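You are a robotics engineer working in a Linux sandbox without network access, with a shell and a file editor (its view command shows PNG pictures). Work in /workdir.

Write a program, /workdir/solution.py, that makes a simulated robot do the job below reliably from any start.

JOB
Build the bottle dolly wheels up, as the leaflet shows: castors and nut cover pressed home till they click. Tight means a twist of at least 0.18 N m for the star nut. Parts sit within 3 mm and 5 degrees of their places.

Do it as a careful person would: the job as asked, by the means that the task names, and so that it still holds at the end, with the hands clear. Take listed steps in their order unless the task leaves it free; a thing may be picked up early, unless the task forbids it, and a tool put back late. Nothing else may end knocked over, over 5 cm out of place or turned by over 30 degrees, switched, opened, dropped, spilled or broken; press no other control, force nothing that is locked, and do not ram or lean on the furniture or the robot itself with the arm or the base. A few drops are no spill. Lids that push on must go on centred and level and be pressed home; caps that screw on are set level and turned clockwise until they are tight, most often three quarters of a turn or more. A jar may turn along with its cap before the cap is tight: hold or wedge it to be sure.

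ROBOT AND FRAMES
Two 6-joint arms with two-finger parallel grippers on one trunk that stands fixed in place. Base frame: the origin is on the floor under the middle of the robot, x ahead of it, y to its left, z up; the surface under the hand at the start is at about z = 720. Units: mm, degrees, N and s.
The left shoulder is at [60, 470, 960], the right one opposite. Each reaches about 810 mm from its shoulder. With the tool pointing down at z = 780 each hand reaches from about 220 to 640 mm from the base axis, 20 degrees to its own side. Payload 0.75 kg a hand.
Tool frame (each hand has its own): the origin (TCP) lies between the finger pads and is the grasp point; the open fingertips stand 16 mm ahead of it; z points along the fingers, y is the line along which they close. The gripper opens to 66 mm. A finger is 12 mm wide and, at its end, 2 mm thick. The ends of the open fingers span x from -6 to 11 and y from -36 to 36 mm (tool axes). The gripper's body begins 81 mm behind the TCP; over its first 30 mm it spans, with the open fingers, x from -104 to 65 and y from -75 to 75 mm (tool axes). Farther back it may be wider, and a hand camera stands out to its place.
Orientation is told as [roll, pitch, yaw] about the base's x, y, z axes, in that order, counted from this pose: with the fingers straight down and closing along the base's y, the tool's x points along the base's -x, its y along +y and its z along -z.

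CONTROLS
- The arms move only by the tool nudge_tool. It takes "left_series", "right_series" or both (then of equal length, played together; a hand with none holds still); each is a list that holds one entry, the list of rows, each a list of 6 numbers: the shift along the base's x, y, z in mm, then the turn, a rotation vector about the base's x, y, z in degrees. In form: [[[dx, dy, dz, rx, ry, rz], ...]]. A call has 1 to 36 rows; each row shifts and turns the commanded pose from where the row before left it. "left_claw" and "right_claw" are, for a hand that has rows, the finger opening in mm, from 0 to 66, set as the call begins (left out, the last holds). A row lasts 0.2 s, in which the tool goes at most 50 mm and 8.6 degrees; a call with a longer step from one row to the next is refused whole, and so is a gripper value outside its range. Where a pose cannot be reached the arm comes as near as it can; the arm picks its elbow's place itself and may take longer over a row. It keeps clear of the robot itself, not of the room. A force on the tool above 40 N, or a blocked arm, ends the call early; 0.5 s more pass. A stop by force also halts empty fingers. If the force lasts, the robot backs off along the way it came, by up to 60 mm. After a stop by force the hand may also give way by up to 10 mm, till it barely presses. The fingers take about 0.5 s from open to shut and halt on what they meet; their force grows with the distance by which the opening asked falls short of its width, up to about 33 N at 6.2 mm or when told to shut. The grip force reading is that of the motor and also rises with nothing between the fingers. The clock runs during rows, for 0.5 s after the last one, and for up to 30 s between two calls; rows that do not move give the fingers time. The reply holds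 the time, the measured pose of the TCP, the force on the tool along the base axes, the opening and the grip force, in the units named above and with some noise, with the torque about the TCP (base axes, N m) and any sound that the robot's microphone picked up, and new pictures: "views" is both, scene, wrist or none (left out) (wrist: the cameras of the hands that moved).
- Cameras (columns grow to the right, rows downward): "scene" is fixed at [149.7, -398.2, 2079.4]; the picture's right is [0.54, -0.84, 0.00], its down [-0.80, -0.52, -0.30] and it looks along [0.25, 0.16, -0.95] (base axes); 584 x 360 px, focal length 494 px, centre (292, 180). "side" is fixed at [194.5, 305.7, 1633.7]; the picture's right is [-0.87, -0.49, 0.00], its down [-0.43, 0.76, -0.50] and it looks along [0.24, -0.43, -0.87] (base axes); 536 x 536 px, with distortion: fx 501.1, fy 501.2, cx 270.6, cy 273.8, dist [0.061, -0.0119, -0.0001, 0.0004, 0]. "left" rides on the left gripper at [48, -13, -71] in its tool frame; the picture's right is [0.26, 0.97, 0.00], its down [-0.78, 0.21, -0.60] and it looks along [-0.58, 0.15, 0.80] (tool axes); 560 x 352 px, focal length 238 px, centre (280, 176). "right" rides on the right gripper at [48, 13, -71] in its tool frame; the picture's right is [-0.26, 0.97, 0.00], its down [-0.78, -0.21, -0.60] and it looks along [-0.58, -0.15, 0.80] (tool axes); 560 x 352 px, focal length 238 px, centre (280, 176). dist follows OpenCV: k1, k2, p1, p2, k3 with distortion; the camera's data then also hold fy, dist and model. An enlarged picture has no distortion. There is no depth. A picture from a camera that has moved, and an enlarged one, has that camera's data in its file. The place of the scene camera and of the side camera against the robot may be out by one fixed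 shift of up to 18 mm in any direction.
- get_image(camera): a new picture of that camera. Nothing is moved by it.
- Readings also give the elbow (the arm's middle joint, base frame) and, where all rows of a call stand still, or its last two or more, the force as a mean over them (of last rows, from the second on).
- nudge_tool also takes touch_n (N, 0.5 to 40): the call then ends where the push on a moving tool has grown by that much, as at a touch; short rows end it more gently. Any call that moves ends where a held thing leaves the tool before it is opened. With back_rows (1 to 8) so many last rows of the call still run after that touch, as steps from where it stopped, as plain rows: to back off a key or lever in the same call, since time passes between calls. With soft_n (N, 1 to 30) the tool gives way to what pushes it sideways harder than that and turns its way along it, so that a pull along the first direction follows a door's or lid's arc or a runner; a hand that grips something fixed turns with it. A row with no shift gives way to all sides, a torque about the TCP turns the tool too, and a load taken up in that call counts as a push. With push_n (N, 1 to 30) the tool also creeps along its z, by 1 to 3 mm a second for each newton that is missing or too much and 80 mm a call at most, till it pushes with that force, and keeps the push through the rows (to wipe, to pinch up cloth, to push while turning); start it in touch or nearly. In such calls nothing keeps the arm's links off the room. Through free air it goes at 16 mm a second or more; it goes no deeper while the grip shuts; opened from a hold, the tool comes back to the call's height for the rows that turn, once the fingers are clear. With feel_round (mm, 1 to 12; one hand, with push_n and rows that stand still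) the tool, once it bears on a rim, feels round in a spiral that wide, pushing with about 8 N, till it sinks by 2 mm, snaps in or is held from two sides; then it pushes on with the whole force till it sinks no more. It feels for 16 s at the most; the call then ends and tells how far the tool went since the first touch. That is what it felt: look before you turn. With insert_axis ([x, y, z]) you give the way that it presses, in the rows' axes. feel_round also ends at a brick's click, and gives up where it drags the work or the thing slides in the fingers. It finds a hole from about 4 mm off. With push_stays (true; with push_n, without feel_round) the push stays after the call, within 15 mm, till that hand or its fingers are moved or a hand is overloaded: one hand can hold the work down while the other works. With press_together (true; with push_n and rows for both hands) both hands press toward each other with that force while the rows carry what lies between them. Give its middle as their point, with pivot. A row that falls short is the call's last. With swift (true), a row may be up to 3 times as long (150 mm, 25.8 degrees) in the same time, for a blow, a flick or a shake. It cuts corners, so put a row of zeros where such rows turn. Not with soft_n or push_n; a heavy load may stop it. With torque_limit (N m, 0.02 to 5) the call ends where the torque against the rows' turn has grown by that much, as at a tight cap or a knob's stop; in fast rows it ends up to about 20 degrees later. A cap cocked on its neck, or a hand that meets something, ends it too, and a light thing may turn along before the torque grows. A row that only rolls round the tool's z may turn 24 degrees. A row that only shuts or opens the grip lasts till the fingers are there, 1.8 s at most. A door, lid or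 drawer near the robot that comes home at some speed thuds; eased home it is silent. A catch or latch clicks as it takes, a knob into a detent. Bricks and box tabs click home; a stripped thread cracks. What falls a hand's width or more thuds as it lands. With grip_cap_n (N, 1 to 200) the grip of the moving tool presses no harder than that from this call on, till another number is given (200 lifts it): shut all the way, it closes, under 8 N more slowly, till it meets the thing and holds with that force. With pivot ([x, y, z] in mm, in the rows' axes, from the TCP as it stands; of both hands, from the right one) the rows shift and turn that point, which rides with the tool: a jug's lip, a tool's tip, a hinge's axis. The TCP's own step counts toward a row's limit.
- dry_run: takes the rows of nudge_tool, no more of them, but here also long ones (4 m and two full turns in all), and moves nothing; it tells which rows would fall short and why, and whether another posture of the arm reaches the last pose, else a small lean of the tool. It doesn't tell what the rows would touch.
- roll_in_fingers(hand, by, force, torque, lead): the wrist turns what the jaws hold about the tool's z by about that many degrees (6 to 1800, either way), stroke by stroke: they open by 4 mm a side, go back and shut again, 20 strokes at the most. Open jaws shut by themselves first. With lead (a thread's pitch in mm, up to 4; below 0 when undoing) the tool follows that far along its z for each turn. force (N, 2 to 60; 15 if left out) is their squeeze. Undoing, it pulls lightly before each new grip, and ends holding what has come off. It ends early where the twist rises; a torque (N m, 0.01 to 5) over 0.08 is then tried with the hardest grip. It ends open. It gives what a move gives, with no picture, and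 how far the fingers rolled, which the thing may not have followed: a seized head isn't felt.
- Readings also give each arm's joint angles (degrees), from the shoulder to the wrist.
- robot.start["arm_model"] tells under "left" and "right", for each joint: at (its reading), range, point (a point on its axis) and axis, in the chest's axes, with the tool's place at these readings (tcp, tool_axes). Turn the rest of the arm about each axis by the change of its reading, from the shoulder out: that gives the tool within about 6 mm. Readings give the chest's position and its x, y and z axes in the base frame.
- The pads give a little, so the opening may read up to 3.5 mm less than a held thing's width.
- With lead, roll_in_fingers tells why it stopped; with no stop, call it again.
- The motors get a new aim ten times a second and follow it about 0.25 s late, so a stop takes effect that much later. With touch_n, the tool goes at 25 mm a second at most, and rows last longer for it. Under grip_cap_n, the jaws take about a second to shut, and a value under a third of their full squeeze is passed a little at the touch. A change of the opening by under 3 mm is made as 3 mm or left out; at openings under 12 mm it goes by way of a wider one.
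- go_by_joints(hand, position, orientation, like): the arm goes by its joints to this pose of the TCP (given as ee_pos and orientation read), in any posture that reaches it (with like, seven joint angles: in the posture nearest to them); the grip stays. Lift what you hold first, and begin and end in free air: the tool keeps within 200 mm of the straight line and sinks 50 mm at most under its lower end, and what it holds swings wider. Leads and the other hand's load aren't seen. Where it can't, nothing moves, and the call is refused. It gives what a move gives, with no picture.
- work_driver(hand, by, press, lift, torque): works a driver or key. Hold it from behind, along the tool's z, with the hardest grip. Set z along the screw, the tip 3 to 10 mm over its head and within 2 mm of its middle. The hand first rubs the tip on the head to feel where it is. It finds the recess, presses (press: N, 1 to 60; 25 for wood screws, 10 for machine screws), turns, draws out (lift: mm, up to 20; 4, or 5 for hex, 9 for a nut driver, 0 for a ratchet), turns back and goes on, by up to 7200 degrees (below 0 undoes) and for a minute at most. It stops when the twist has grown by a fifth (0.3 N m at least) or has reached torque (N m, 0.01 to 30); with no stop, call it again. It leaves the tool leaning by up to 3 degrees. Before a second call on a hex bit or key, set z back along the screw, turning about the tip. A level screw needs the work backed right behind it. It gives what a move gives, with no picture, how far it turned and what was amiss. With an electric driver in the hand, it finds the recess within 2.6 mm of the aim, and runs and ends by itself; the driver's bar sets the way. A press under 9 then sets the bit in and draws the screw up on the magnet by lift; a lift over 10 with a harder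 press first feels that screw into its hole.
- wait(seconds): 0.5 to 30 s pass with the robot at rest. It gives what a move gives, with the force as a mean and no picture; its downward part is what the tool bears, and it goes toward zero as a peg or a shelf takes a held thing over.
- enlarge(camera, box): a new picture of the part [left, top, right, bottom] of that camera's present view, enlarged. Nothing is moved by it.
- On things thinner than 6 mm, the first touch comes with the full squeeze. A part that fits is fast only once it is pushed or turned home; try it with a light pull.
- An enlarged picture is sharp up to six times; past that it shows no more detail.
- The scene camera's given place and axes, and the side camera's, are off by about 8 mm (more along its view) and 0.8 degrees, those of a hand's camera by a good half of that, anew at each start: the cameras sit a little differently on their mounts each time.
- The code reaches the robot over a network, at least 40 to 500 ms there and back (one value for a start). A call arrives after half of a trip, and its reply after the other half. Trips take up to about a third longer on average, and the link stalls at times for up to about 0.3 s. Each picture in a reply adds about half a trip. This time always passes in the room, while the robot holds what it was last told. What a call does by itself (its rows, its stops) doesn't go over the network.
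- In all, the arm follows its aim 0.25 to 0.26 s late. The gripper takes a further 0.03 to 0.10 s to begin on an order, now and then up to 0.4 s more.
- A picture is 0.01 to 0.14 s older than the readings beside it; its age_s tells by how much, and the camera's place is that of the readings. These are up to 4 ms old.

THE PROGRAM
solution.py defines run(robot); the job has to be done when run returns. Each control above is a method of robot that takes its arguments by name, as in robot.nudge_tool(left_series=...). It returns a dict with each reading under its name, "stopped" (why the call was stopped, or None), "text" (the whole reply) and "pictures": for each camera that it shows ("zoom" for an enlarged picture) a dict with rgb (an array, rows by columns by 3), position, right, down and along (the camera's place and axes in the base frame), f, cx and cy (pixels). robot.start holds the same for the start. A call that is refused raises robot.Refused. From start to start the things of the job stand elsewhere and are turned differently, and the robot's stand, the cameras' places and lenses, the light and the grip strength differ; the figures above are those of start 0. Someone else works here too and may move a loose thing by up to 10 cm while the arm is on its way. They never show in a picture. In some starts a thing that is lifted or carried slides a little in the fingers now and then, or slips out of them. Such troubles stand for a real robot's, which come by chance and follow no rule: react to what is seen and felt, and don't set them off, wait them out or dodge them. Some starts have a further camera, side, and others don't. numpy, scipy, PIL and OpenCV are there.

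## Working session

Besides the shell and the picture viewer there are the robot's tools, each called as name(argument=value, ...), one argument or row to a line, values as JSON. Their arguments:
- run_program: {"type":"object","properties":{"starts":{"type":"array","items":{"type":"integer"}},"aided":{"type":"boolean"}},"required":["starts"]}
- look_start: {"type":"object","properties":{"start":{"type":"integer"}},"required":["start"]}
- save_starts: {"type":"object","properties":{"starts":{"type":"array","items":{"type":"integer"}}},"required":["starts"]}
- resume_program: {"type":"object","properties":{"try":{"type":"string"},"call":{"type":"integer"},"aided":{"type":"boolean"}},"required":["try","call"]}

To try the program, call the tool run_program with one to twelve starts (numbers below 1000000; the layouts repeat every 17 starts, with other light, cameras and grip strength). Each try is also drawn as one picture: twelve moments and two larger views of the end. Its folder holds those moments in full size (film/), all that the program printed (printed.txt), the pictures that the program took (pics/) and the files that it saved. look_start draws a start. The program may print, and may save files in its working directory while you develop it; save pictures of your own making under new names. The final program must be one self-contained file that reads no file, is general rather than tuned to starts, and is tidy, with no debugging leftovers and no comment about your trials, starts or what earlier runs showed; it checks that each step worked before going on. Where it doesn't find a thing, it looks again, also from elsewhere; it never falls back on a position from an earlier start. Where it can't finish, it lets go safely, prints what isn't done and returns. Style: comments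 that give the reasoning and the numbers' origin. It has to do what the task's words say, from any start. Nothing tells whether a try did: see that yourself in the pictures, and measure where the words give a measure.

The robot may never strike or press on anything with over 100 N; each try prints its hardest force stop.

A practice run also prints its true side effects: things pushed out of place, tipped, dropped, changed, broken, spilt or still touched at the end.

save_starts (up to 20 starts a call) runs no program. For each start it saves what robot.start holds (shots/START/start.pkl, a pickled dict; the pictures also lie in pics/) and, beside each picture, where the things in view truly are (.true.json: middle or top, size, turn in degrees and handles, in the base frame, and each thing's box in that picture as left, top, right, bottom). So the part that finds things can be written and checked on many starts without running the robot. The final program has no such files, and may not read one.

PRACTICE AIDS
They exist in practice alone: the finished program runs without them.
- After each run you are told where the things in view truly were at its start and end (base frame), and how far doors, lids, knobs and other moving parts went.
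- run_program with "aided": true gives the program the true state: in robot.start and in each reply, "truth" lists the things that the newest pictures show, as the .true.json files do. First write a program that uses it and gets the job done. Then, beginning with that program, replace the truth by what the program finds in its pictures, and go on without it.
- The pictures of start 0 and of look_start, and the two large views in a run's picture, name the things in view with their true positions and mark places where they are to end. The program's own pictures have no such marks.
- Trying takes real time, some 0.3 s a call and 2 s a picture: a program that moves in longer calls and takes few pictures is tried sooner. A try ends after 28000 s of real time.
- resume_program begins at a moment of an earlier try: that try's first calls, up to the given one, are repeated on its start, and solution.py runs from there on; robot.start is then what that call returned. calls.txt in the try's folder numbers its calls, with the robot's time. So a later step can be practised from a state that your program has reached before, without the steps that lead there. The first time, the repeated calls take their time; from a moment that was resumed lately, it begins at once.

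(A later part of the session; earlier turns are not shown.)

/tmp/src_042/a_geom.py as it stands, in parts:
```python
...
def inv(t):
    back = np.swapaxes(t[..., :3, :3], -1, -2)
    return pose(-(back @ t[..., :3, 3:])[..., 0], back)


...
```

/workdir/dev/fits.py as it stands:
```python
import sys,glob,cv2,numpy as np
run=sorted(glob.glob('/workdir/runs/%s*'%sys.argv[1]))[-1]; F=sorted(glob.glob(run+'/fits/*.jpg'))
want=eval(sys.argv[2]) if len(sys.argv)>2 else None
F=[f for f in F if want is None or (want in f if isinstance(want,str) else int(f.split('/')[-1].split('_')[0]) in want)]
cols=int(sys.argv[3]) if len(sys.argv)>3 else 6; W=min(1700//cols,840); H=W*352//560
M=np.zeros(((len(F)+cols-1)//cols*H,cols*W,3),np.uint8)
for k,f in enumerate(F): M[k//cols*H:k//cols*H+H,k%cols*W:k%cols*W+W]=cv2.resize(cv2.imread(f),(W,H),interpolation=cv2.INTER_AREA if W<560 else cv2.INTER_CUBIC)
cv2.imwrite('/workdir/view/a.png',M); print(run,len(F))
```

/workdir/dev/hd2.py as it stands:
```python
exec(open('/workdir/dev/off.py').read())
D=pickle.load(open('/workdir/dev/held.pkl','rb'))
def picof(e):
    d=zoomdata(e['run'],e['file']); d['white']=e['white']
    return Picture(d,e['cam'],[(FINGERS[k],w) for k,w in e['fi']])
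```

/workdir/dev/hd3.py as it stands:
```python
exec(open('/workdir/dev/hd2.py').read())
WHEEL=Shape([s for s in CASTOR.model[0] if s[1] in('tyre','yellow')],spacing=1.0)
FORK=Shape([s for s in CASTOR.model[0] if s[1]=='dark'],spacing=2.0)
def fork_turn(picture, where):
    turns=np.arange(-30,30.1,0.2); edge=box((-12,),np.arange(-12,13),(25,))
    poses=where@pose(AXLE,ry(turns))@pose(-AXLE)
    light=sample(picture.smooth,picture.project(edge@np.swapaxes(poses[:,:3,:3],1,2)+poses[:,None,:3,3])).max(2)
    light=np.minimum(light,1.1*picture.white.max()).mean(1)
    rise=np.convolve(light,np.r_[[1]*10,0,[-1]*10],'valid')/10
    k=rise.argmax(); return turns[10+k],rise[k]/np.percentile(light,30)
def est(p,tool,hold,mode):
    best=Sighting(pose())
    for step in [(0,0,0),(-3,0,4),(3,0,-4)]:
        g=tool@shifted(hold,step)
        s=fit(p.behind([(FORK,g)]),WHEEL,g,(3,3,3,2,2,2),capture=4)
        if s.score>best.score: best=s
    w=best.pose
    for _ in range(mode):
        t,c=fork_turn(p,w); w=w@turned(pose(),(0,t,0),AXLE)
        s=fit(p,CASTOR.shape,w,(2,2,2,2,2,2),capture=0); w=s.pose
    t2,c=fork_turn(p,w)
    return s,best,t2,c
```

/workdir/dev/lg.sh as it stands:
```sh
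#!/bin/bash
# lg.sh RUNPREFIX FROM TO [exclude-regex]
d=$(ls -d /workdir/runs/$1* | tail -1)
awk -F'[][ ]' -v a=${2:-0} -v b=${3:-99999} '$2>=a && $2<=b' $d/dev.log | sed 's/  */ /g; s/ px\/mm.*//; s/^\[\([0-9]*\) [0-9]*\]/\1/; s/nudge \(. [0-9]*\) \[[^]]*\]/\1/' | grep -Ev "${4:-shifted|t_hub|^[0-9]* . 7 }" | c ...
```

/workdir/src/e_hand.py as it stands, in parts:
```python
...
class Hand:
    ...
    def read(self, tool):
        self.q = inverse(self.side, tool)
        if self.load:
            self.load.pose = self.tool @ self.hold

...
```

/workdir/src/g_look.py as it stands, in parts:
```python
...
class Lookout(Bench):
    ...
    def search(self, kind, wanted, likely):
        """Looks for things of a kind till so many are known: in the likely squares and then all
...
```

```bash
cd /workdir; cat > dev/hd4.py <<'E'
exec(open('/workdir/dev/hd3.py').read())
PW=1.3
import time
t0=time.time()
for i,seq in enumerate(D):
    if len(seq)<3: continue
    hold=inv(seq[0]['tool'])@seq[0]['old']
    out=[]
    for e in seq[:9]:
        p=picof(e); s,w,t2,c=est(p,e['tool'],hold,2); h=inv(e['tool'])@s.pose
        pitch=np.degrees(np.arctan2(h[0,2],-h[2,2]))
        out.append('%5.1f/%4.1f/%4.1f e%2.0f%s'%(pitch,h[0,3],h[2,3],100*s.edges,{True:'+',False:'-',None:' '}[e.get('enter')]))
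        hold=h
    print(i,seq[0]['run'][-2:],seq[0]['side'][0],seq[0]['n'],'|'.join(out))
print(time.time()-t0)
E
python3 dev/hd4.py
```

```text
0 68 r 545  -0.5/ 3.9/43.0 e71 | -0.3/ 3.8/43.0 e68 |  0.3/ 3.3/43.0 e69 | -0.6/ 4.1/42.9 e68 | -0.5/ 4.0/42.9 e70+
1 68 r 576  -0.0/ 3.0/41.6 e72 |  0.1/ 3.0/41.5 e69 | -0.0/ 3.0/41.7 e68 |  0.1/ 2.9/41.7 e68 |  0.9/ 2.2/41.8 e68+
2 68 r 610   9.7/ 0.3/40.6 e69 |  9.8/ 0.1/40.5 e70 |  9.8/ 0.1/40.5 e70 |  7.3/ 1.0/43.8 e70 |  7.3/ 1.0/43.7 e69 |  7.3/ 0.9/43.8 e70-|  5.6/ 1.7/46.4 e69 |  5.7/ 1.6/46.0 e69 |  5.8/ 1.6/46.0 e69 
4 70 r 555  -0.9/ 2.5/42.5 e71 | -0.7/ 2.3/42.5 e70 | -0.8/ 2.4/42.4 e71 | -0.8/ 2.4/42.5 e70 | -0.8/ 2.3/42.4 e72+
5 70 r 587   4.9/-1.0/43.6 e73 |  4.8/-0.8/43.5 e69 |  4.7/-0.8/43.6 e69 |  5.0/-1.1/43.6 e70 |  4.6/-0.7/43.6 e69 |  4.6/-0.8/43.6 e69+
6 70 r 639  -0.3/ 4.9/41.6 e69 | -0.0/ 4.6/41.6 e71 |  0.1/ 4.5/41.6 e71 |  0.0/ 4.6/41.7 e72+
8 70 l 681   1.6/ 1.7/43.7 e64 |  1.6/ 1.6/43.7 e67 |  1.7/ 1.6/43.7 e66+
11 70 l 758   0.1/ 3.8/42.5 e68 | -0.1/ 3.9/42.5 e71 | -0.0/ 3.9/42.5 e71-| -0.0/ 3.9/42.4 e70 | -0.1/ 4.0/42.4 e72+
12 72 r 523  -0.4/ 3.0/42.7 e73 | -0.3/ 2.8/42.7 e74 | -0.4/ 2.8/42.7 e75 | -0.3/ 2.8/42.7 e74 | -0.3/ 2.8/42.7 e74+
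13 72 r 556   4.6/ 1.2/42.8 e70 |  4.7/ 1.1/42.8 e69 |  4.0/ 1.7/42.8 e70 |  3.9/ 1.9/42.8 e71 |  3.9/ 1.8/42.8 e70+
15 72 l 601   0.4/ 3.2/42.1 e78 |  0.2/ 3.3/42.1 e77 |  0.2/ 3.3/42.0 e77 |  0.2/ 3.3/42.0 e77 |  0.3/ 3.3/42.0 e76-|  0.2/ 3.4/42.0 e76 |  0.2/ 3.3/42.0 e75-|  0.3/ 3.3/42.0 e75 |  0.3/ 3.3/42.0 e74 
17 72 r 720  -2.8/ 6.0/43.4 e73 | -3.0/ 6.2/43.3 e73 | -2.8/ 6.1/43.4 e72 | -2.6/ 5.9/43.4 e73 | -2.6/ 6.0/43.4 e73-| -2.6/ 6.0/43.4 e72 | -5.0/ 7.5/46.1 e73 | -5.2/ 7.6/46.1 e72 | -5.1/ 7.6/46.0 e73-
19 72 l 799  -0.0/ 5.0/44.8 e74 | -0.2/ 5.1/44.8 e77 | -0.1/ 5.0/44.7 e75 | -0.0/ 5.0/44.7 e75-|  0.0/ 4.9/44.7 e74 | -0.1/ 5.0/44.7 e74-|  0.2/ 4.8/44.7 e74 | -0.1/ 5.0/44.7 e75-| -0.1/ 5.0/44.7 e74 
21 72 l 1014 -11.6/13.1/41.6 e73 |-11.6/13.1/41.5 e74 |-11.5/13.1/41.5 e75 |-11.7/13.1/41.5 e74+
22 73 l 1573  10.7/-0.6/43.9 e72 | 11.0/-0.9/43.9 e72 | 11.0/-0.9/43.8 e70 | 11.4/-1.1/43.8 e71-| 11.2/-1.0/43.8 e70 | 11.4/-1.1/43.8 e71-| 11.4/-1.1/43.8 e70 | 11.5/-1.2/43.8 e71-| 11.4/-1.1/43.8 e70 
23 73 l 1812  -4.9/ 9.8/43.1 e71 | -5.1/ 9.9/43.0 e72 | -5.1/ 9.9/43.0 e73+
24 74 r 469  -2.6/ 4.0/43.1 e70 | -2.4/ 3.8/43.0 e69 | -2.6/ 3.9/43.0 e71 | -2.7/ 4.0/43.0 e71 | -2.7/ 4.0/43.0 e72+
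25 74 r 500   4.6/ 0.5/43.6 e67 |  5.7/-0.4/43.5 e68 |  5.3/-0.1/43.6 e69 |  4.8/ 0.3/43.6 e68 |  5.4/-0.2/43.6 e66+
26 74 r 531  -5.5/ 7.4/42.1 e70 | -5.5/ 7.4/42.1 e70 | -5.4/ 7.4/41.9 e70 | -5.5/ 7.4/41.9 e69+
30 74 l 614   0.1/ 3.4/43.1 e75 |  0.1/ 3.4/43.1 e75 |  0.1/ 3.4/43.1 e75+
32 74 l 692   1.3/ 3.3/42.4 e68 |  0.9/ 3.6/42.5 e70 |  0.6/ 3.8/42.5 e70 |  0.5/ 3.9/42.4 e71+
33 75 r 522  -1.0/ 4.6/43.6 e68 | -1.0/ 4.5/43.5 e70 | -1.2/ 4.7/43.6 e71 | -1.1/ 4.6/43.6 e72-| -1.2/ 4.6/43.6 e71 | -1.2/ 4.7/43.6 e71 | -1.2/ 4.7/43.6 e71 | -1.2/ 4.7/43.6 e71+
34 75 r 572  -3.5/ 5.8/47.4 e68 | -8.0/ 8.9/51.4 e66 | -8.9/ 9.5/51.4 e66 | -8.0/ 8.8/51.6 e67-| -7.8/ 8.7/51.6 e68 | -8.9/ 9.5/51.4 e69+
35 75 r 608  -1.7/ 5.2/42.4 e68 | -0.9/ 4.6/42.4 e68 | -1.1/ 4.7/42.5 e68 | -1.1/ 4.7/42.5 e68 | -1.2/ 4.8/42.5 e67 | -1.2/ 4.9/42.4 e66-| -1.3/ 4.8/42.4 e68 |  0.6/ 3.6/42.0 e67 |  0.9/ 3.4/41.9 e69 
36 75 r 696 -11.2/11.1/40.9 e69 |-11.1/11.0/40.9 e71 |-11.0/11.0/40.9 e71 |-11.0/11.0/40.9 e70-|-10.8/10.9/40.9 e69 |-10.5/10.7/40.9 e68+
38 75 l 747  -2.3/ 3.0/47.4 e71 | -2.7/ 3.3/47.4 e71 | -2.7/ 3.3/47.4 e71-| -2.8/ 3.4/47.3 e71 | -2.8/ 3.4/47.3 e70+
39 76 r 464  -0.7/ 4.2/42.4 e71 | -0.2/ 3.8/42.5 e72 | -0.5/ 4.0/42.5 e73 | -0.5/ 4.0/42.5 e74 | -0.5/ 4.0/42.5 e73+
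40 76 r 513  -7.0/12.0/41.6 e70 | -6.3/11.4/41.7 e67 | -7.1/12.0/41.6 e69 | -7.0/11.9/41.7 e69+
41 76 r 542  -6.3/ 8.6/45.4 e71 | -6.2/ 8.5/45.2 e65 | -6.4/ 8.6/45.3 e68 | -6.3/ 8.6/45.3 e70+
42 76 r 586  -3.8/ 8.1/42.7 e71 | -3.6/ 7.9/42.7 e75 | -3.8/ 8.1/42.7 e73 | -3.5/ 7.9/42.8 e73 | -3.7/ 8.0/42.8 e74 | -3.5/ 7.9/42.8 e74-| -3.6/ 8.0/42.8 e73 | -3.4/ 7.8/42.8 e73-| -3.7/ 8.0/42.8 e74 
43 76 r 675  10.0/-2.9/42.6 e73 | 10.7/-3.6/42.6 e75 | 10.4/-3.4/42.7 e73 | 10.3/-3.3/42.7 e74-| 10.4/-3.4/42.7 e73 | 10.3/-3.4/42.7 e73-| 10.4/-3.4/42.7 e72 | 10.3/-3.4/42.7 e73-| 10.6/-3.6/42.7 e74 
44 77 r 664 -18.1/20.5/37.2 e68 |-18.6/20.7/37.1 e68 |-18.4/20.7/37.1 e68 |-18.3/20.6/37.2 e69+
45 77 r 695  -6.4/ 8.5/41.7 e68 | -6.3/ 8.4/41.9 e67 | -6.4/ 8.4/41.8 e68 | -6.6/ 8.6/41.8 e69+
46 77 r 724  -6.5/ 7.5/43.0 e69 | -6.8/ 7.7/43.0 e63 | -7.1/ 7.9/43.1 e62 | -7.0/ 7.8/43.1 e62+
47 77 r 769   3.7/ 0.6/42.0 e68 |  3.8/ 0.4/42.1 e68 |  3.6/ 0.6/42.1 e68 |  3.2/ 0.9/42.1 e69 |  3.2/ 0.9/42.1 e69 |  3.2/ 1.0/42.1 e69-|  3.2/ 1.0/42.1 e68 |  3.4/ 0.7/42.1 e69-|  3.1/ 1.0/42.1 e69 
49 77 l 872  15.5/-7.2/43.6 e72 | 15.7/-7.3/43.5 e73 | 15.8/-7.4/43.5 e72 | 15.9/-7.5/43.5 e71 | 15.8/-7.4/43.5 e72-| 15.8/-7.4/43.5 e72 | 15.7/-7.3/43.6 e73 | 18.2/-9.6/43.2 e70-| 15.7/-7.3/43.5 e71 
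50 79 r 516  -0.3/ 2.4/42.7 e69 |  0.4/ 1.9/42.7 e69 |  0.4/ 1.8/42.8 e71 |  0.3/ 1.9/42.8 e72 |  0.3/ 2.0/42.8 e72 |  0.2/ 2.0/42.8 e70-|  0.4/ 1.8/42.8 e72 |  0.1/ 2.2/42.7 e70 |  0.4/ 1.9/42.8 e72 
51 79 r 953  -4.0/ 5.0/42.2 e69 | -3.8/ 4.8/42.2 e72 | -4.0/ 4.9/42.2 e73 | -4.1/ 5.0/42.2 e75+
52 79 r 982   9.5/-3.5/43.4 e72 |  9.5/-3.6/43.4 e73 |  9.5/-3.6/43.4 e74 |  9.5/-3.5/43.4 e75+
53 79 r 1038 -56.3/36.3/ 9.1 e31 |-79.6/49.8/-12.0 e30 |-84.5/51.5/-14.6 e37 |-84.4/51.5/-14.5 e38 |-84.5/51.6/-14.7 e37 |-84.1/51.2/-14.0 e34+
54 81 r 464  -7.3/ 8.3/42.1 e68 | -7.2/ 8.1/42.2 e69 | -7.5/ 8.4/42.2 e70 | -7.5/ 8.4/42.1 e71 | -7.2/ 8.2/42.2 e72+
55 81 r 495   9.7/-5.5/42.9 e71 | 11.1/-6.8/42.8 e71 |  9.9/-5.8/43.0 e70 |  9.9/-5.8/43.0 e70 | 10.0/-5.9/43.0 e70+
57 81 l 540   0.0/ 1.2/43.5 e78 | -0.1/ 1.3/43.5 e78 | -0.1/ 1.3/43.5 e78+
60 81 l 610  -3.9/ 6.4/43.2 e71 | -4.0/ 6.5/43.2 e72 | -4.1/ 6.6/43.2 e72+
62 81 l 685  -0.2/ 0.5/44.6 e72 | -0.3/ 0.6/44.6 e74 | -0.3/ 0.5/44.5 e74+
63 83 r 546  -0.1/ 4.8/42.9 e69 | -0.0/ 4.7/43.0 e69 | -0.0/ 4.7/43.0 e69 |  0.4/ 4.4/43.0 e69+
64 83 r 572  -6.5/ 5.0/39.3 e70 | -6.4/ 5.0/39.1 e66 | -5.4/ 4.2/39.3 e69 | -6.2/ 4.9/39.2 e69+
65 83 r 599  -0.2/ 5.8/43.0 e69 |  0.3/ 5.3/43.1 e72 | -2.4/ 7.0/46.3 e71 | -2.3/ 6.9/46.3 e72 | -2.3/ 6.9/46.3 e72+
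66 83 r 631  -6.9/ 5.7/39.4 e68 | -6.9/ 5.7/39.5 e71 | -7.0/ 5.8/39.4 e68 | -6.8/ 5.7/39.5 e72+
68 83 l 690   0.3/-1.1/43.1 e69 | -0.5/-0.5/43.0 e71 | -0.5/-0.5/43.0 e71+
69 84 r 661  -0.6/ 3.0/43.4 e69 |  0.3/ 2.2/43.4 e68 | -0.1/ 2.6/43.4 e69 | -0.0/ 2.5/43.4 e69 | -0.4/ 2.7/43.4 e69-| -0.1/ 2.5/43.4 e68 | -0.2/ 2.7/43.4 e68-| -0.4/ 2.7/43.4 e69 | -0.1/ 2.6/43.4 e69-
26.11888885498047
```

```bash
cd /workdir; W=150 dev/lg.sh 046_start79 998 1075 'shifted|t_hub|^[0-9]* . 7 '
```

```text
998 r 6 -> [341.1, -185.5, 817.8] F [3.8, 4.2, -2.3] M [0.02, -0.06, 0.06] w 42.9 
998 STEP add castor 3 117s cpu 5s
998 CHECKPOINT add castor 3 998
998 > grasp right
999 r 12 {'right_claw': 66.0} -> [612.3, -362.0, 819.2] F [-5.7, -1.6, 0.8] M [0.04, -0.03, -0.02] w 65.9 
1000 fit#544 castor e0.41 w0.29 c0.65 s1.00 [ 642.5 -365.9 737. ] yaw 19.1 tilt 67.2
1000 fit#545 castor e0.73 w0.67 c0.79 s0.95 [ 635.6 -366.8 736.2] yaw 18.7 tilt 72.8
1001 fit#546 tray e0.72 w0.70 c0.97 s0.30 [ 461.2 -344.7 732.2] yaw 1.7 tilt 0.0
1001 SETBACK the right hand finds no grip on the castor
1001 > move right
1001 > grasp right
1002 r 5 {'right_claw': 66.0} -> [497.4, -357.1, 831.4] F [5.1, 0.9, -2.2] M [0.01, 0.0, -0.06] w 65.9 
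1003 fit#547 castor e0.30 w0.14 c0.66 s0.96 [ 503.3 -344.6 760.2] yaw -174.5 tilt 50.1
1003 fit#548 castor e0.67 w0.67 c0.85 s1.00 [ 498.5 -343. 765.3] yaw -178.2 tilt 40.1
1003 fit#549 castor e0.67 w0.65 c0.88 s1.00 [ 502.7 -343. 763.3] yaw -178.5 tilt 23.5
1003 fit#550 castor e0.67 w0.66 c0.88 s1.00 [ 500.7 -343. 764.1] yaw -178.4 tilt 31.0
1003 fit#551 castor e0.67 w0.66 c0.88 s1.00 [ 500.7 -343. 764.1] yaw -178.4 tilt 31.0
1004 fit#552 tray e0.71 w0.68 c0.97 s0.55 [ 462.7 -343. 732.3] yaw 1.4 tilt 0.3
1005 r 18 {'right_claw': 40.0} -> [487.4, -343.1, 832.7] F [4.6, 2.0, -1.6] M [0.0, 0.09, -0.11] w 40.0 
1006 fit#553 castor e0.64 w0.51 c0.94 s0.91 [ 498.9 -342.4 765.1] yaw -179.2 tilt 35.4
1006 SETBACK the castor was not where it had been
1006 > swing_dolly
1006 > grasp right
1007 r 9 {'right_claw': 66.0} -> [403.0, -119.0, 937.8] F [-4.1, -2.9, -0.7] M [-0.01, -0.12, 0.06] w 65.9 
1008 fit#554 dolly e0.76 w0.74 c0.95 s0.75 [414.7 -72.8 761.3] yaw 162.5 tilt 0.7
1010 r 6 {'right_claw': 44.0} -> [345.3, -36.3, 801.0] F [-3.4, -6.5, 0.4] M [0.07, 0.03, 0.07] w 43.7 
1011 fit#555 dolly e0.69 w0.68 c0.92 s0.49 [414.6 -71.6 762.4] yaw 162.4 tilt 0.2
1012 lined up [ -0.92 -1.4 -23.91 0.04 0.07 0.17] step [ -0.42 -0.51 -23.94]
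1013 r 4 -> [348.2, -35.5, 747.0] F [0.0, 0.5, 1.9] M [-0.01, 0.05, 0.0] w 43.7 
1014 r 1 {'right_claw': 0.0} -> [347.6, -36.0, 746.4] F [-0.4, -2.8, 3.0] M [-0.07, -0.12, 0.02] w 28.9 
1014 > slide right
1015 r 12 -> [353.5, -94.3, 745.8] F [0.5, 6.1, 1.3] M [-0.17, 0.09, -0.55] w 28.9 
1015 > let_go right
1016 r 3 -> [353.5, -94.3, 745.9] F [-0.6, -0.5, 1.4] M [-0.09, -0.02, 0.02] w 28.9 
1017 r 1 {'right_claw': 44.9} -> [353.7, -94.0, 745.9] F [0.3, 0.7, 0.3] M [-0.02, 0.06, -0.04] w 45.1 
1018 r 6 -> [352.0, -96.3, 786.8] F [-0.2, 0.9, -2.9] M [-0.02, -0.07, 0.01] w 45.1 
1019 r 10 {'right_claw': 66.0} -> [425.1, -108.1, 941.0] F [-0.6, -1.2, -2.8] M [0.01, -0.11, 0.07] w 65.9 
1020 fit#556 dolly e0.69 w0.69 c0.97 s0.82 [418.5 -62.4 762.2] yaw -144.6 tilt 0.5
1021 > grasp right
1022 r 9 {'right_claw': 66.0} -> [525.6, -339.5, 848.6] F [-6.5, -2.4, 0.3] M [0.05, -0.05, -0.03] w 65.9 
1023 fit#557 castor e0.69 w0.68 c0.89 s1.00 [ 502.3 -342.2 763.6] yaw -178.5 tilt 26.6
1024 fit#558 tray e0.75 w0.71 c0.97 s0.39 [ 463. -343.6 729.5] yaw 1.8 tilt 0.2
1025 r 24 {'right_claw': 48.0} -> [539.6, -336.7, 821.4] F [-10.0, -1.8, 0.6] M [-0.09, -0.09, -0.05] w 48.1 
1026 fit#559 castor e0.72 w0.69 c0.91 s0.99 [ 498. -343.5 765.9] yaw -178.2 tilt 44.0
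1026 SETBACK the castor was not where it had been
1026 > grasp right
1027 r 10 {'right_claw': 66.0} -> [489.2, -308.9, 841.9] F [4.8, 2.7, -1.4] M [0.01, 0.1, 0.01] w 65.9 
1028 fit#560 castor e0.71 w0.70 c0.86 s0.97 [ 498. -342.4 765.3] yaw -178.1 tilt 41.5
1029 fit#561 tray e0.75 w0.71 c0.98 s0.53 [ 462.2 -342.9 731.6] yaw 1.9 tilt 0.3
1030 r 10 {'right_claw': 48.0} -> [536.9, -338.5, 821.9] F [-10.3, -1.7, 0.4] M [-0.04, -0.08, -0.07] w 48.1 
1031 fit#562 castor e0.71 w0.68 c0.92 s0.99 [ 497.5 -343.4 766.9] yaw -178.4 tilt 48.0
1033 r 8 -> [535.9, -341.5, 810.5] F [11.6, 2.7, -2.6] M [-0.01, 0.05, -0.06] w 48.1 
1033 lined up [-27.52 0.6 -41.76 -0.17 -0.21 0.2 ] step [-27.27 -0.09 -41.93]
1034 r 8 -> [507.8, -341.3, 771.1] F [9.3, 1.0, -3.8] M [-0.01, 0.07, -0.1] w 48.1 
1035 r 2 -> [507.0, -341.0, 769.9] F [10.0, 2.0, -2.3] M [-0.02, 0.04, -0.07] w 48.1 
1036 r 1 {'right_claw': 0.0} -> [506.9, -340.7, 770.2] F [2.4, 0.4, 1.5] M [0.01, -0.05, -0.04] w 27.0 
1038 fit#563 castor e0.76 w0.75 c0.81 s0.72 [ 493.2 -344.5 808.4] yaw -177.9 tilt 63.4
1038 > take_aim right castor
1039 r 16 -> [247.0, 43.1, 824.5] F [-2.1, -8.6, 1.0] M [-0.08, 0.08, 0.02] w 27.0 
1040 fit#564 castor e0.55 w0.52 c0.93 s0.82 [248.1 43.2 819.6] yaw 141.7 tilt 7.1
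1041 fit#565 t_dolly e0.80 w0.75 c0.99 s0.08 [418.7 -60.5 761.4] yaw -144.1 tilt 0.1
1041 fit#566 t_arm e0.73 w0.65 c0.99 s0.54 [354.7 6.2 734.3] yaw 143.3 tilt 0.1
1041 mis [-56.36 1.18 55.17 -1.93 -6.73 -1.43]
1042 r 2 -> [313.4, 43.2, 816.1] F [-3.2, -10.1, 1.3] M [0.01, -0.07, -0.04] w 27.0 
1044 lined up [ 0.7 0.87 -2.78 -0.3 -0.35 -0.35] step [ 0.03 0.07 -2.8 ]
1045 fit#567 castor e0.56 w0.45 c0.84 s0.76 [306.5 40.7 786.2] yaw 142.2 tilt 9.0
1045 fit#568 castor e0.77 w0.77 c0.90 s0.72 [304.6 39.8 786.3] yaw 144.6 tilt 7.5
1046 fit#569 t_dolly e0.83 w0.81 c0.73 s0.03 [420.3 -61.1 761.1] yaw -143.7 tilt 0.0
1046 fit#570 t_arm e0.77 w0.77 c0.71 s0.30 [355.7 4.9 734.1] yaw 143.8 tilt 0.0
1046 mis [-9.23 2.18 19.84 1.93 7.24 1.02]
1047 r 8 -> [310.0, 39.4, 793.3] F [-0.7, -2.6, 0.9] M [-0.05, 0.07, 0.02] w 27.0 
1049 lined up [ 0.04 -0.68 -3.51 -0.42 -0.19 -0.07] step [ 0.01 0.04 -3.5 ]
1050 fit#571 castor e0.55 w0.49 c0.94 s0.81 [312.3 37.8 787.3] yaw 141.4 tilt 5.8
1051 fit#572 t_dolly e0.85 w0.81 c0.82 s0.08 [419.9 -61. 761.7] yaw -143.7 tilt 0.0
1051 fit#573 t_arm e0.79 w0.78 c0.75 s0.30 [355.2 5. 734.7] yaw 143.4 tilt 0.0
1051 mis [ 6.58 -2.62 21.85 -1.6 -5.54 -1.91]
1053 lined up [ 0.13 0.71 -4.14 -0.03 0.2 -0.24] step [ 0.04 0.11 -4.16]
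1054 fit#574 castor e0.56 w0.52 c0.93 s0.83 [309.7 37.3 788.6] yaw 144.7 tilt 4.4
1055 fit#575 t_dolly e0.87 w0.83 c0.80 s0.04 [420.5 -60.9 761. ] yaw -143.5 tilt 0.0
1055 fit#576 t_arm e0.81 w0.81 c0.83 s0.26 [355.6 4.9 734. ] yaw 143.6 tilt 0.0
1055 mis [ 2.64 -3.29 23.41 -2.74 -3.41 1.07]
1057 fit#577 castor e0.54 w0.50 c0.92 s0.83 [309.3 37.3 775.4] yaw 144.8 tilt 4.5
1057 fit#578 castor e0.76 w0.74 c0.95 s0.80 [307.2 38.1 775.3] yaw 146.2 tilt 2.9
1058 fit#579 t_dolly e0.90 w0.85 c0.81 s0.03 [421.1 -60.9 760.9] yaw -143.4 tilt 0.0
1058 fit#580 t_arm e0.82 w0.82 c0.81 s0.25 [356. 4.7 733.9] yaw 143.6 tilt 0.0
1058 mis [-1.59 -2.27 10.15 -2.69 -1.21 2.61]
1058 ENTER castor [-0.5 0. ] True [-1.59 -2.27 10.15 -2.69 -1.21 2.61]
1058 > bear_on right castor
1060 r 5 -> [306.1, 42.5, 777.4] F [5.3, 2.8, 22.5] M [-0.46, -0.49, 0.12] w 27.0 
1061 r 5 -> [306.0, 42.5, 777.4] F [4.9, 4.3, 21.1] M [-0.44, -0.49, 0.1] w 27.0 
1062 r 5 -> [306.0, 42.5, 777.4] F [4.1, 4.7, 21.8] M [-0.42, -0.5, 0.15] w 27.0 
1063 r 5 -> [305.9, 42.5, 777.4] F [4.8, 4.3, 20.6] M [-0.41, -0.49, 0.18] w 27.0 
1064 r 5 -> [305.8, 42.5, 777.4] F [3.8, 3.7, 21.5] M [-0.43, -0.49, 0.18] w 27.0 
1065 r 5 -> [305.8, 42.5, 777.4] F [3.3, 4.2, 21.9] M [-0.4, -0.48, 0.18] w 27.0 
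1065 > let_go right
1066 r 16 -> [342.5, 53.9, 816.6] F [4.0, 11.5, -1.9] M [-0.02, 0.07, -0.01] w 27.0 
1067 TEXT heard: thud
1067 r 1 {'right_claw': 43.0} -> [343.0, 53.9, 816.9] F [3.8, 10.0, -1.9] M [-0.07, 0.08, 0.01] w 42.9 
1068 r 10 -> [367.3, 72.9, 912.4] F [0.6, -0.6, -0.3] M [0.1, 0.03, -0.04] w 42.9 
1069 r 5 {'right_claw': 66.0} -> [287.0, 57.2, 840.0] F [4.5, 11.2, -0.6] M [-0.01, -0.02, 0.04] w 65.9 
1070 fit#581 castor e0.25 w0.23 c0.41 s1.00 [301.9 48.2 763.3] yaw 138.6 tilt 9.9
1070 fit#582 castor e0.37 w0.30 c0.75 s1.00 [283.8 52.3 776.6] yaw 95.5 tilt 8.3
1070 fit#583 castor e0.32 w0.25 c0.81 s0.99 [284.4 59.5 750. ] yaw 69.5 tilt 80.2
1071 fit#584 castor e0.40 w0.36 c0.85 s1.00 [253.1 51.3 753.6] yaw -3.6 tilt 58.7
1072 r 6 {'right_claw': 66.0} -> [318.6, 36.5, 852.4] F [2.0, 2.9, -2.1] M [0.05, -0.04, 0.04] w 65.9 
1073 fit#585 castor e0.19 w0.15 c0.20 s0.98 [296.6 45. 769.5] yaw 151.5 tilt 16.8
1073 fit#586 castor e0.29 w0.28 c0.59 s1.00 [296.9 22.7 774.5] yaw 98.4 tilt 9.2
1073 fit#587 castor e0.24 w0.22 c0.75 s0.85 [280.6 23.3 729.9] yaw 144.4 tilt 67.5
1074 fit#588 castor e0.39 w0.34 c0.83 s0.93 [293.2 9.5 748.3] yaw -168.3 tilt 87.6
1074 SETBACK lost track of the castor
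1074 > find_again castor
1075 r 6 {'right_claw': 66.0} -> [285.3, 59.1, 844.4] F [-3.7, -9.4, -0.7] M [0.08, -0.01, 0.06] w 65.9 
```

```bash
cd /workdir; W=190 dev/lg.sh 046_start79 1056 1068 'xxxx' | sed 's/^\([0-9]*\) /\1 /'; grep -n "^\[106[0-6] " runs/046_start79/dev.log | cut -c1-220; python3 dev/fits.py 046_start79 '[548,559,562,563,564,568,574,578]' 4
```

```text
1056 r 7 -> [308.3, 38.9, 781.4] F [0.4, 1.8, 1.2] M [-0.06, 0.01, 0.03] w 27.0 
1056 shifted [ -0.43 0.04 -12.76 0.02 0.01 0.07]
1057 fit#577 castor e0.54 w0.50 c0.92 s0.83 [309.3 37.3 775.4] yaw 144.8 tilt 4.5
1057 fit#578 castor e0.76 w0.74 c0.95 s0.80 [307.2 38.1 775.3] yaw 146.2 tilt 2.9
1058 fit#579 t_dolly e0.90 w0.85 c0.81 s0.03 [421.1 -60.9 760.9] yaw -143.4 tilt 0.0
1058 fit#580 t_arm e0.82 w0.82 c0.81 s0.25 [356. 4.7 733.9] yaw 143.6 tilt 0.0
1058 mis [-1.59 -2.27 10.15 -2.69 -1.21 2.61]
1058 ENTER castor [-0.5 0. ] True [-1.59 -2.27 10.15 -2.69 -1.21 2.61]
1058 > bear_on right castor
1059 r 7 -> [306.0, 42.1, 777.4] F [5.0, 6.2, 14.4] M [-0.36, -0.46, 0.19] w 27.0 
1060 r 5 -> [306.1, 42.5, 777.4] F [5.3, 2.8, 22.5] M [-0.46, -0.49, 0.12] w 27.0 
1061 r 5 -> [306.0, 42.5, 777.4] F [4.9, 4.3, 21.1] M [-0.44, -0.49, 0.1] w 27.0 
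1062 r 5 -> [306.0, 42.5, 777.4] F [4.1, 4.7, 21.8] M [-0.42, -0.5, 0.15] w 27.0 
1063 r 5 -> [305.9, 42.5, 777.4] F [4.8, 4.3, 20.6] M [-0.41, -0.49, 0.18] w 27.0 
1064 r 5 -> [305.8, 42.5, 777.4] F [3.8, 3.7, 21.5] M [-0.43, -0.49, 0.18] w 27.0 
1065 r 5 -> [305.8, 42.5, 777.4] F [3.3, 4.2, 21.9] M [-0.4, -0.48, 0.18] w 27.0 
1065 > let_go right
1066 r 16 -> [342.5, 53.9, 816.6] F [4.0, 11.5, -1.9] M [-0.02, 0.07, -0.01] w 27.0 
1067 TEXT heard: thud
1067 r 1 {'right_claw': 43.0} -> [343.0, 53.9, 816.9] F [3.8, 10.0, -1.9] M [-0.07, 0.08, 0.01] w 42.9 
1068 r 10 -> [367.3, 72.9, 912.4] F [0.6, -0.6, -0.3] M [0.1, 0.03, -0.04] w 42.9 
1715:[1060 1417]    nudge r 5 [ -7.8  -1.8 -15.5  -0.2   2.1  -0.6]  -> [306.1, 42.5, 777.4] F [5.3, 2.8, 22.5] M [-0.46, -0.49, 0.12] w 27.0 
1716:[1061 1418]    nudge r 5 [ -7.9  -1.8 -10.3  -0.2   2.1  -0.6]  -> [306.0, 42.5, 777.4] F [4.9, 4.3, 21.1] M [-0.44, -0.49, 0.1] w 27.0 
1717:[1062 1419]    nudge r 5 [-8.  -1.9 -9.8 -0.2  2.1 -0.6]  -> [306.0, 42.5, 777.4] F [4.1, 4.7, 21.8] M [-0.42, -0.5, 0.15] w 27.0 
1718:[1063 1419]    nudge r 5 [-8.1 -2.  -9.5 -0.2  2.1 -0.7]  -> [305.9, 42.5, 777.4] F [4.8, 4.3, 20.6] M [-0.41, -0.49, 0.18] w 27.0 
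1719:[1064 1420]    nudge r 5 [-8.1 -2.1 -9.2 -0.2  2.1 -0.7]  -> [305.8, 42.5, 777.4] F [3.8, 3.7, 21.5] M [-0.43, -0.49, 0.18] w 27.0 
1720:[1065 1421]    nudge r 5 [-8.1 -2.1 -8.9 -0.2  2.1 -0.8]  -> [305.8, 42.5, 777.4] F [3.3, 4.2, 21.9] M [-0.4, -0.48, 0.18] w 27.0 
1721:[1065 1421] > let_go right
1722:[1066 1425]    nudge r 16 [ 63.4  18.7  88.2   4.1 -14.7   3.2]  -> [342.5, 53.9, 816.6] F [4.0, 11.5, -1.9] M [-0.02, 0.07, -0.01] w 27.0 
/workdir/runs/046_start79 8
```

View /workdir/view/a.png

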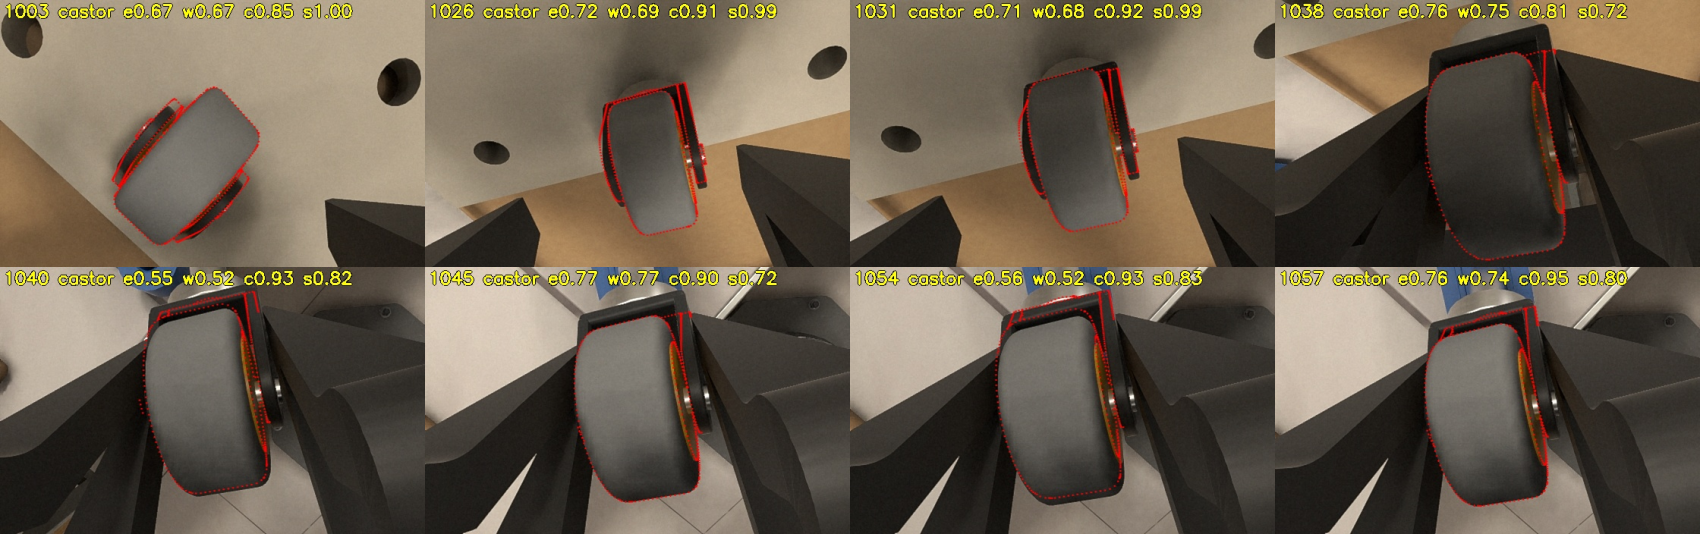

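```bash
cd /workdir; cat > dev/rl.py <<'E'
import re,glob,sys,numpy as np
np.set_printoptions(suppress=True,precision=1,linewidth=200)
for d in sorted(glob.glob('/workdir/runs/04[2-6]_*')):
    Ls=open(d+'/dev.log').read().split('\n'); last=None; want=False; n=0
    for l in Ls:
        if '> bear_on' in l: want='b'; n=0
        if '> let_go' in l and want=='b': want='r'
        m=re.search(r'^\[(\d+).*nudge (.) \d+ \[([^]]*)\].*-> \[([^]]*)\] F \[([^]]*)\]',l)
        if m:
            rows=np.array(m[3].split(),float); p=np.array(m[4].split(','),float); F=np.array(m[5].split(','),float)
            if want=='r':
                if n>=4 or np.linalg.norm(p-last[0])>4: print(d[-11:],m[1],m[2],n,'rows',rows[:3],'%.0f'%np.linalg.norm(rows[:3]),'moved',p-last[0],'F',last[1],F)
                want=False
            n+=1; last=p,F
E
python3 dev/rl.py | cut -c1-170 | head -60
```

```text
042_start57 554 r 4 rows [19.6  8.9 37. ] 43 moved [-0.4 -0.1  0.5] F [ 1.1 -1.  29.2] [ 2.9  2.6 -0.4]
046_start73 1531 r 4 rows [4.4 1.9 7.8] 9 moved [-0.1 -0.7  0.1] F [1.7 0.9 0. ] [-0.7 -0.2 -3.2]
046_start75 558 r 4 rows [24.1 12.7 41.3] 49 moved [-0.4  0.   0.9] F [ 2.5  0.7 29.3] [-1.3 -0.4  2.2]
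046_start77 740 r 4 rows [13.6 11.9 27.2] 33 moved [ 0.2 -0.4  0.8] F [ 0.5 -0.2 31.4] [-0.4 -1.   0.1]
046_start79 504 r 4 rows [19.3 25.2 51. ] 60 moved [ 0.  -0.2  0.4] F [ 5.6  6.9 27.1] [2.1 1.7 2.5]
046_start79 940 r 5 rows [19.1 25.2 42.3] 53 moved [ 0.1 -0.4  0.3] F [ 4.4  3.9 24.3] [1.1 3.3 2. ]
046_start79 1066 r 7 rows [63.4 18.7 88.2] 110 moved [36.7 11.4 39.2] F [ 3.3  4.2 21.9] [ 4.  11.5 -1.9]
046_start81 514 r 4 rows [12.9 19.4 24.5] 34 moved [-0.2  0.1  0.3] F [-0.4 -1.1 27.9] [-0.5 -0.1 -1.1]
046_start81 555 l 4 rows [ 15.5 -16.9  39.9] 46 moved [-0.1  0.   0.3] F [-1.3  1.9 32.1] [-0.6 -0.7 -0.3]
```

```bash
cd /workdir; W=140 dev/lg.sh 046_start68 785 830 'shifted|t_hub|^[0-9]* . 7 '; echo; W=140 dev/lg.sh 046_start79 456 480 'shifted|t_hub|^[0-9]* . 7 '
```

```text
785 STEP add castor 3 1069s cpu 17s
785 CHECKPOINT add castor 3 785
785 > swing_dolly
785 > grasp right
786 r 6 {'right_claw': 66.0} -> [429.8, -82.0, 941.6] F [6.8, 8.0, -0.1] M [0.09, -0.01, -0.03] w 65.7 
787 fit#350 dolly e0.69 w0.65 c0.92 s0.77 [ 456.8 -104.5 762.5] yaw 120.8 tilt 1.3
789 r 6 {'right_claw': 44.0} -> [409.5, -31.3, 805.9] F [-0.2, -1.9, 1.5] M [-0.09, 0.01, -0.03] w 43.9 
790 fit#351 dolly e0.71 w0.66 c0.98 s0.29 [ 458.1 -104.1 760.9] yaw 120.6 tilt 1.9
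791 lined up [ -1.74 0.34 -27.37 -0.1 0.43 0.18] step [ -1.02 0.07 -27.4 ]
792 r 5 -> [413.0, -29.6, 749.6] F [0.1, -0.4, 1.1] M [-0.09, 0.04, -0.01] w 43.9 
793 r 1 {'right_claw': 0.0} -> [412.9, -29.5, 749.3] F [2.9, 1.5, 4.9] M [-0.22, 0.0, -0.08] w 29.0 
793 > slide right
794 r 12 -> [373.2, -69.6, 748.9] F [2.5, 7.2, -0.3] M [-0.48, 0.08, -0.47] w 29.0 
794 > let_go right
795 r 3 -> [372.6, -70.1, 748.9] F [-1.0, -1.2, -2.4] M [0.09, 0.01, 0.09] w 29.0 
796 r 1 {'right_claw': 45.0} -> [372.1, -69.6, 749.0] F [-0.3, 0.0, -1.1] M [0.08, -0.03, 0.01] w 44.9 
797 r 6 -> [371.3, -69.1, 792.6] F [-0.1, 0.9, -3.3] M [0.05, -0.04, 0.05] w 44.9 
798 r 6 {'right_claw': 66.0} -> [420.4, -89.7, 941.6] F [-0.4, 0.0, -2.9] M [0.08, -0.03, 0.02] w 65.9 
799 fit#352 dolly e0.79 w0.78 c0.93 s0.77 [ 455. -102.6 762.5] yaw 165.6 tilt 0.6
800 > grasp right
801 r 14 {'right_claw': 66.0} -> [515.7, -509.6, 814.7] F [-0.3, 0.5, 2.0] M [0.01, 0.05, 0.01] w 65.9 
802 fit#353 castor e0.68 w0.68 c0.55 s1.00 [ 524.8 -561.5 733.8] yaw -107.0 tilt 89.3
803 fit#354 tray e0.69 w0.64 c0.99 s0.16 [ 504.8 -406.8 732.6] yaw -0.8 tilt 0.1
804 r 16 {'right_claw': 28.0} -> [554.5, -558.6, 805.1] F [-5.9, 1.4, -0.4] M [-0.06, -0.05, 0.08] w 27.9 
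805 fit#355 castor e0.63 w0.60 c0.72 s0.93 [ 525.3 -562.4 733.5] yaw -107.0 tilt 89.5
806 lined up [ 0.59 5.12 -28.11 0.24 0.18 0.5 ] step [ 0.24 4.96 -28.14]
807 r 5 -> [557.6, -552.7, 747.5] F [0.6, -0.1, 2.6] M [0.0, 0.04, 0.02] w 27.9 
808 r 1 {'right_claw': 0.0} -> [556.9, -552.4, 746.8] F [-0.8, -0.9, 3.5] M [0.02, -0.08, 0.0] w 9.4 
809 r 9 -> [553.1, -551.7, 786.4] F [1.2, 0.0, -3.6] M [-0.03, -0.12, 0.0] w 9.4 
810 fit#356 castor e0.69 w0.62 c0.85 s0.76 [ 521.6 -562.1 773.8] yaw -105.5 tilt 88.8
810 > hand_over right
810 SETBACK the hands cannot meet
810 > hand_over right
810 SETBACK the hands cannot meet
810 > hand_over right
810 SETBACK the hands cannot meet
810 > hand_over right
810 SETBACK the hands cannot meet
810 > hand_over right
810 SETBACK the hands cannot meet
810 > hand_over right
810 SETBACK the hands cannot meet
810 > hand_over right
810 SETBACK the hands cannot meet
810 > hand_over right
810 SETBACK the hands cannot meet
810 > withdraw left
810 > withdraw right
810 > put_down right
811 r 1 -> [558.2, -552.4, 782.8] F [-0.8, -0.2, 1.1] M [0.05, 0.04, 0.06] w 9.4 
812 lined up [ 1.3 -0.08 -11.81 0.11 -0.03 0.12] step [ -0.52 0.14 -11.73]
813 r 5 -> [555.0, -552.5, 746.4] F [-2.6, 0.2, 5.0] M [0.08, 0.22, 0.06] w 9.4 
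813 > let_go right
814 r 3 -> [555.0, -552.5, 746.4] F [3.6, -0.5, -0.4] M [0.01, -0.09, -0.01] w 9.4 
815 r 1 {'right_claw': 25.4} -> [553.8, -553.1, 746.3] F [4.0, -1.2, -1.5] M [0.01, -0.07, 0.01] w 25.4 
816 r 6 -> [549.2, -556.8, 790.1] F [1.3, 0.5, -3.4] M [0.0, -0.1, 0.03] w 25.4 
817 r 11 -> [259.0, -637.7, 1063.1] F [3.2, -2.5, 1.5] M [-0.05, -0.08, -0.02] w 25.4 
817 END cpu 132

456 fit#211 t_dolly e0.67 w0.62 c0.98 s0.34 [423.3 -59.5 746.3] yaw 164.1 tilt 0.1
456 SEATED star nut True [-0.14 -0.04 0.31 0.58 -0.59 0. ]
456 STEP add star nut 1 772s cpu 8s
456 CHECKPOINT add star nut 1 456
456 > grasp right
457 r 12 {'right_claw': 66.0} -> [433.0, -375.2, 788.6] F [1.0, -0.6, 1.3] M [0.01, 0.09, 0.02] w 65.5 
458 fit#213 cover e0.69 w0.67 c1.00 s0.83 [ 429.2 -400.9 726.8] yaw -6.6 tilt 1.1
459 fit#214 tray e0.72 w0.70 c0.88 s0.21 [ 467.6 -340.7 733.7] yaw 0.9 tilt 0.0
459 fit#215 castor e0.00 w0.00 c0.00 s0.00 [ 8.5 0. 36. ] yaw 0.0 tilt 0.0
459 fit#216 castor e0.78 w0.77 c0.94 s0.36 [ 514.6 -401.8 759.6] yaw 1.0 tilt 1.1
459 SETBACK the right hand finds no grip on the nut cover
459 > drag right nut cover
459 SETBACK the nut cover cannot be got at
459 > grasp right
460 r 3 {'right_claw': 66.0} -> [432.9, -375.5, 789.0] F [0.1, 0.3, -2.4] M [-0.01, -0.01, 0.01] w 65.5 
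461 fit#217 cover e0.70 w0.68 c1.00 s0.83 [ 429.3 -401. 726.7] yaw -5.3 tilt 0.8
462 fit#218 tray e0.72 w0.70 c0.88 s0.21 [ 467.7 -340.9 733.5] yaw 1.0 tilt 0.0
462 fit#219 castor e0.00 w0.00 c0.00 s0.00 [ 8.5 0. 36. ] yaw 0.0 tilt 0.0
462 fit#220 castor e0.75 w0.74 c0.94 s0.37 [ 514.5 -401.7 759.7] yaw 1.0 tilt 0.8
462 SETBACK the right hand finds no grip on the nut cover
462 > drag right nut cover
462 SETBACK the nut cover cannot be got at
462 > grasp right
463 r 3 {'right_claw': 66.0} -> [433.9, -375.1, 789.6] F [-0.3, -0.2, -2.6] M [-0.04, 0.03, -0.05] w 65.5 
464 fit#221 cover e0.68 w0.64 c1.00 s0.84 [ 428.9 -400.9 726.9] yaw -2.4 tilt 0.7
465 fit#222 tray e0.74 w0.71 c0.88 s0.21 [ 467.4 -340.8 733.8] yaw 0.9 tilt 0.0
465 fit#223 castor e0.00 w0.00 c0.00 s0.00 [ 8.5 0. 36. ] yaw 0.0 tilt 0.0
465 fit#224 castor e0.77 w0.76 c0.93 s0.37 [ 514.6 -401.9 759.3] yaw 1.0 tilt 1.0
465 SETBACK the right hand finds no grip on the nut cover
465 > drag right nut cover
465 SETBACK the nut cover cannot be got at
465 > grasp right
466 r 3 {'right_claw': 66.0} -> [434.8, -375.2, 790.3] F [1.2, 0.6, -1.6] M [-0.06, 0.01, -0.02] w 65.5 
467 fit#225 cover e0.69 w0.67 c1.00 s0.86 [ 429.1 -400.8 727. ] yaw -5.0 tilt 0.9
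468 fit#226 tray e0.75 w0.71 c0.88 s0.22 [ 467.8 -340.6 733.6] yaw 0.9 tilt 0.0
468 fit#227 castor e0.00 w0.00 c0.00 s0.00 [ 8.5 0. 36. ] yaw 0.0 tilt 0.0
468 fit#228 castor e0.78 w0.77 c0.92 s0.38 [ 515.3 -401.8 758.7] yaw 0.8 tilt 1.1
468 SETBACK the right hand finds no grip on the nut cover
468 > drag right nut cover
468 SETBACK the nut cover cannot be got at
468 > grasp right
469 r 3 {'right_claw': 66.0} -> [435.3, -375.2, 790.7] F [1.1, 0.2, -1.7] M [-0.04, -0.05, -0.03] w 65.5 
470 fit#229 cover e0.70 w0.68 c1.00 s0.85 [ 429.1 -400.9 726.8] yaw -1.3 tilt 1.1
471 fit#230 tray e0.74 w0.70 c0.89 s0.22 [ 467.5 -340.8 733.8] yaw 0.9 tilt 0.0
471 fit#231 castor e0.00 w0.00 c0.00 s0.00 [ 8.5 0. 36. ] yaw 0.0 tilt 0.0
471 fit#232 castor e0.78 w0.78 c0.93 s0.37 [ 514.8 -401.8 759.3] yaw 0.8 tilt 0.4
471 SETBACK the right hand finds no grip on the nut cover
471 > drag right nut cover
471 SETBACK the nut cover cannot be got at
471 > grasp right
472 r 3 {'right_claw': 66.0} -> [435.5, -375.0, 791.2] F [1.2, 0.2, -1.6] M [-0.02, -0.04, -0.01] w 65.5 
473 fit#233 cover e0.68 w0.65 c1.00 s0.85 [ 429. -400.8 726.8] yaw -3.0 tilt 1.1
474 fit#234 tray e0.73 w0.70 c0.89 s0.22 [ 467.5 -340.7 733.7] yaw 0.9 tilt 0.0
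474 fit#235 castor e0.00 w0.00 c0.00 s0.00 [ 8.5 0. 36. ] yaw 0.0 tilt 0.0
474 fit#236 castor e0.78 w0.77 c0.93 s0.39 [ 515.6 -402. 757.8] yaw 0.6 tilt 2.3
474 SETBACK the right hand finds no grip on the nut cover
474 > drag right nut cover
474 SETBACK the nut cover cannot be got at
474 > grasp right
475 r 3 {'right_claw': 66.0} -> [435.7, -374.1, 791.5] F [0.8, 0.7, -0.7] M [-0.02, 0.02, -0.04] w 65.5 
476 fit#237 cover e0.67 w0.62 c1.00 s0.85 [ 429.2 -400.8 727. ] yaw 0.3 tilt 1.0
477 fit#238 tray e0.72 w0.70 c0.89 s0.21 [ 467.9 -340.9 733.3] yaw 1.0 tilt 0.0
477 fit#239 castor e0.00 w0.00 c0.00 s0.00 [ 8.5 0. 36. ] yaw 0.0 tilt 0.0
477 fit#240 castor e0.77 w0.76 c0.93 s0.38 [ 515.8 -402. 757.7] yaw 0.5 tilt 2.0
478 r 16 {'right_claw': 42.0} -> [421.6, -396.1, 791.7] F [4.5, 0.5, -2.2] M [-0.02, 0.08, 0.04] w 41.4 
479 fit#241 cover e0.81 w0.75 c1.00 s0.78 [ 429.7 -401.4 727.9] yaw -5.8 tilt 0.6
480 r 8 -> [424.1, -401.6, 747.9] F [-3.6, -0.9, 2.4] M [0.0, 0.05, 0.01] w 41.4 
```

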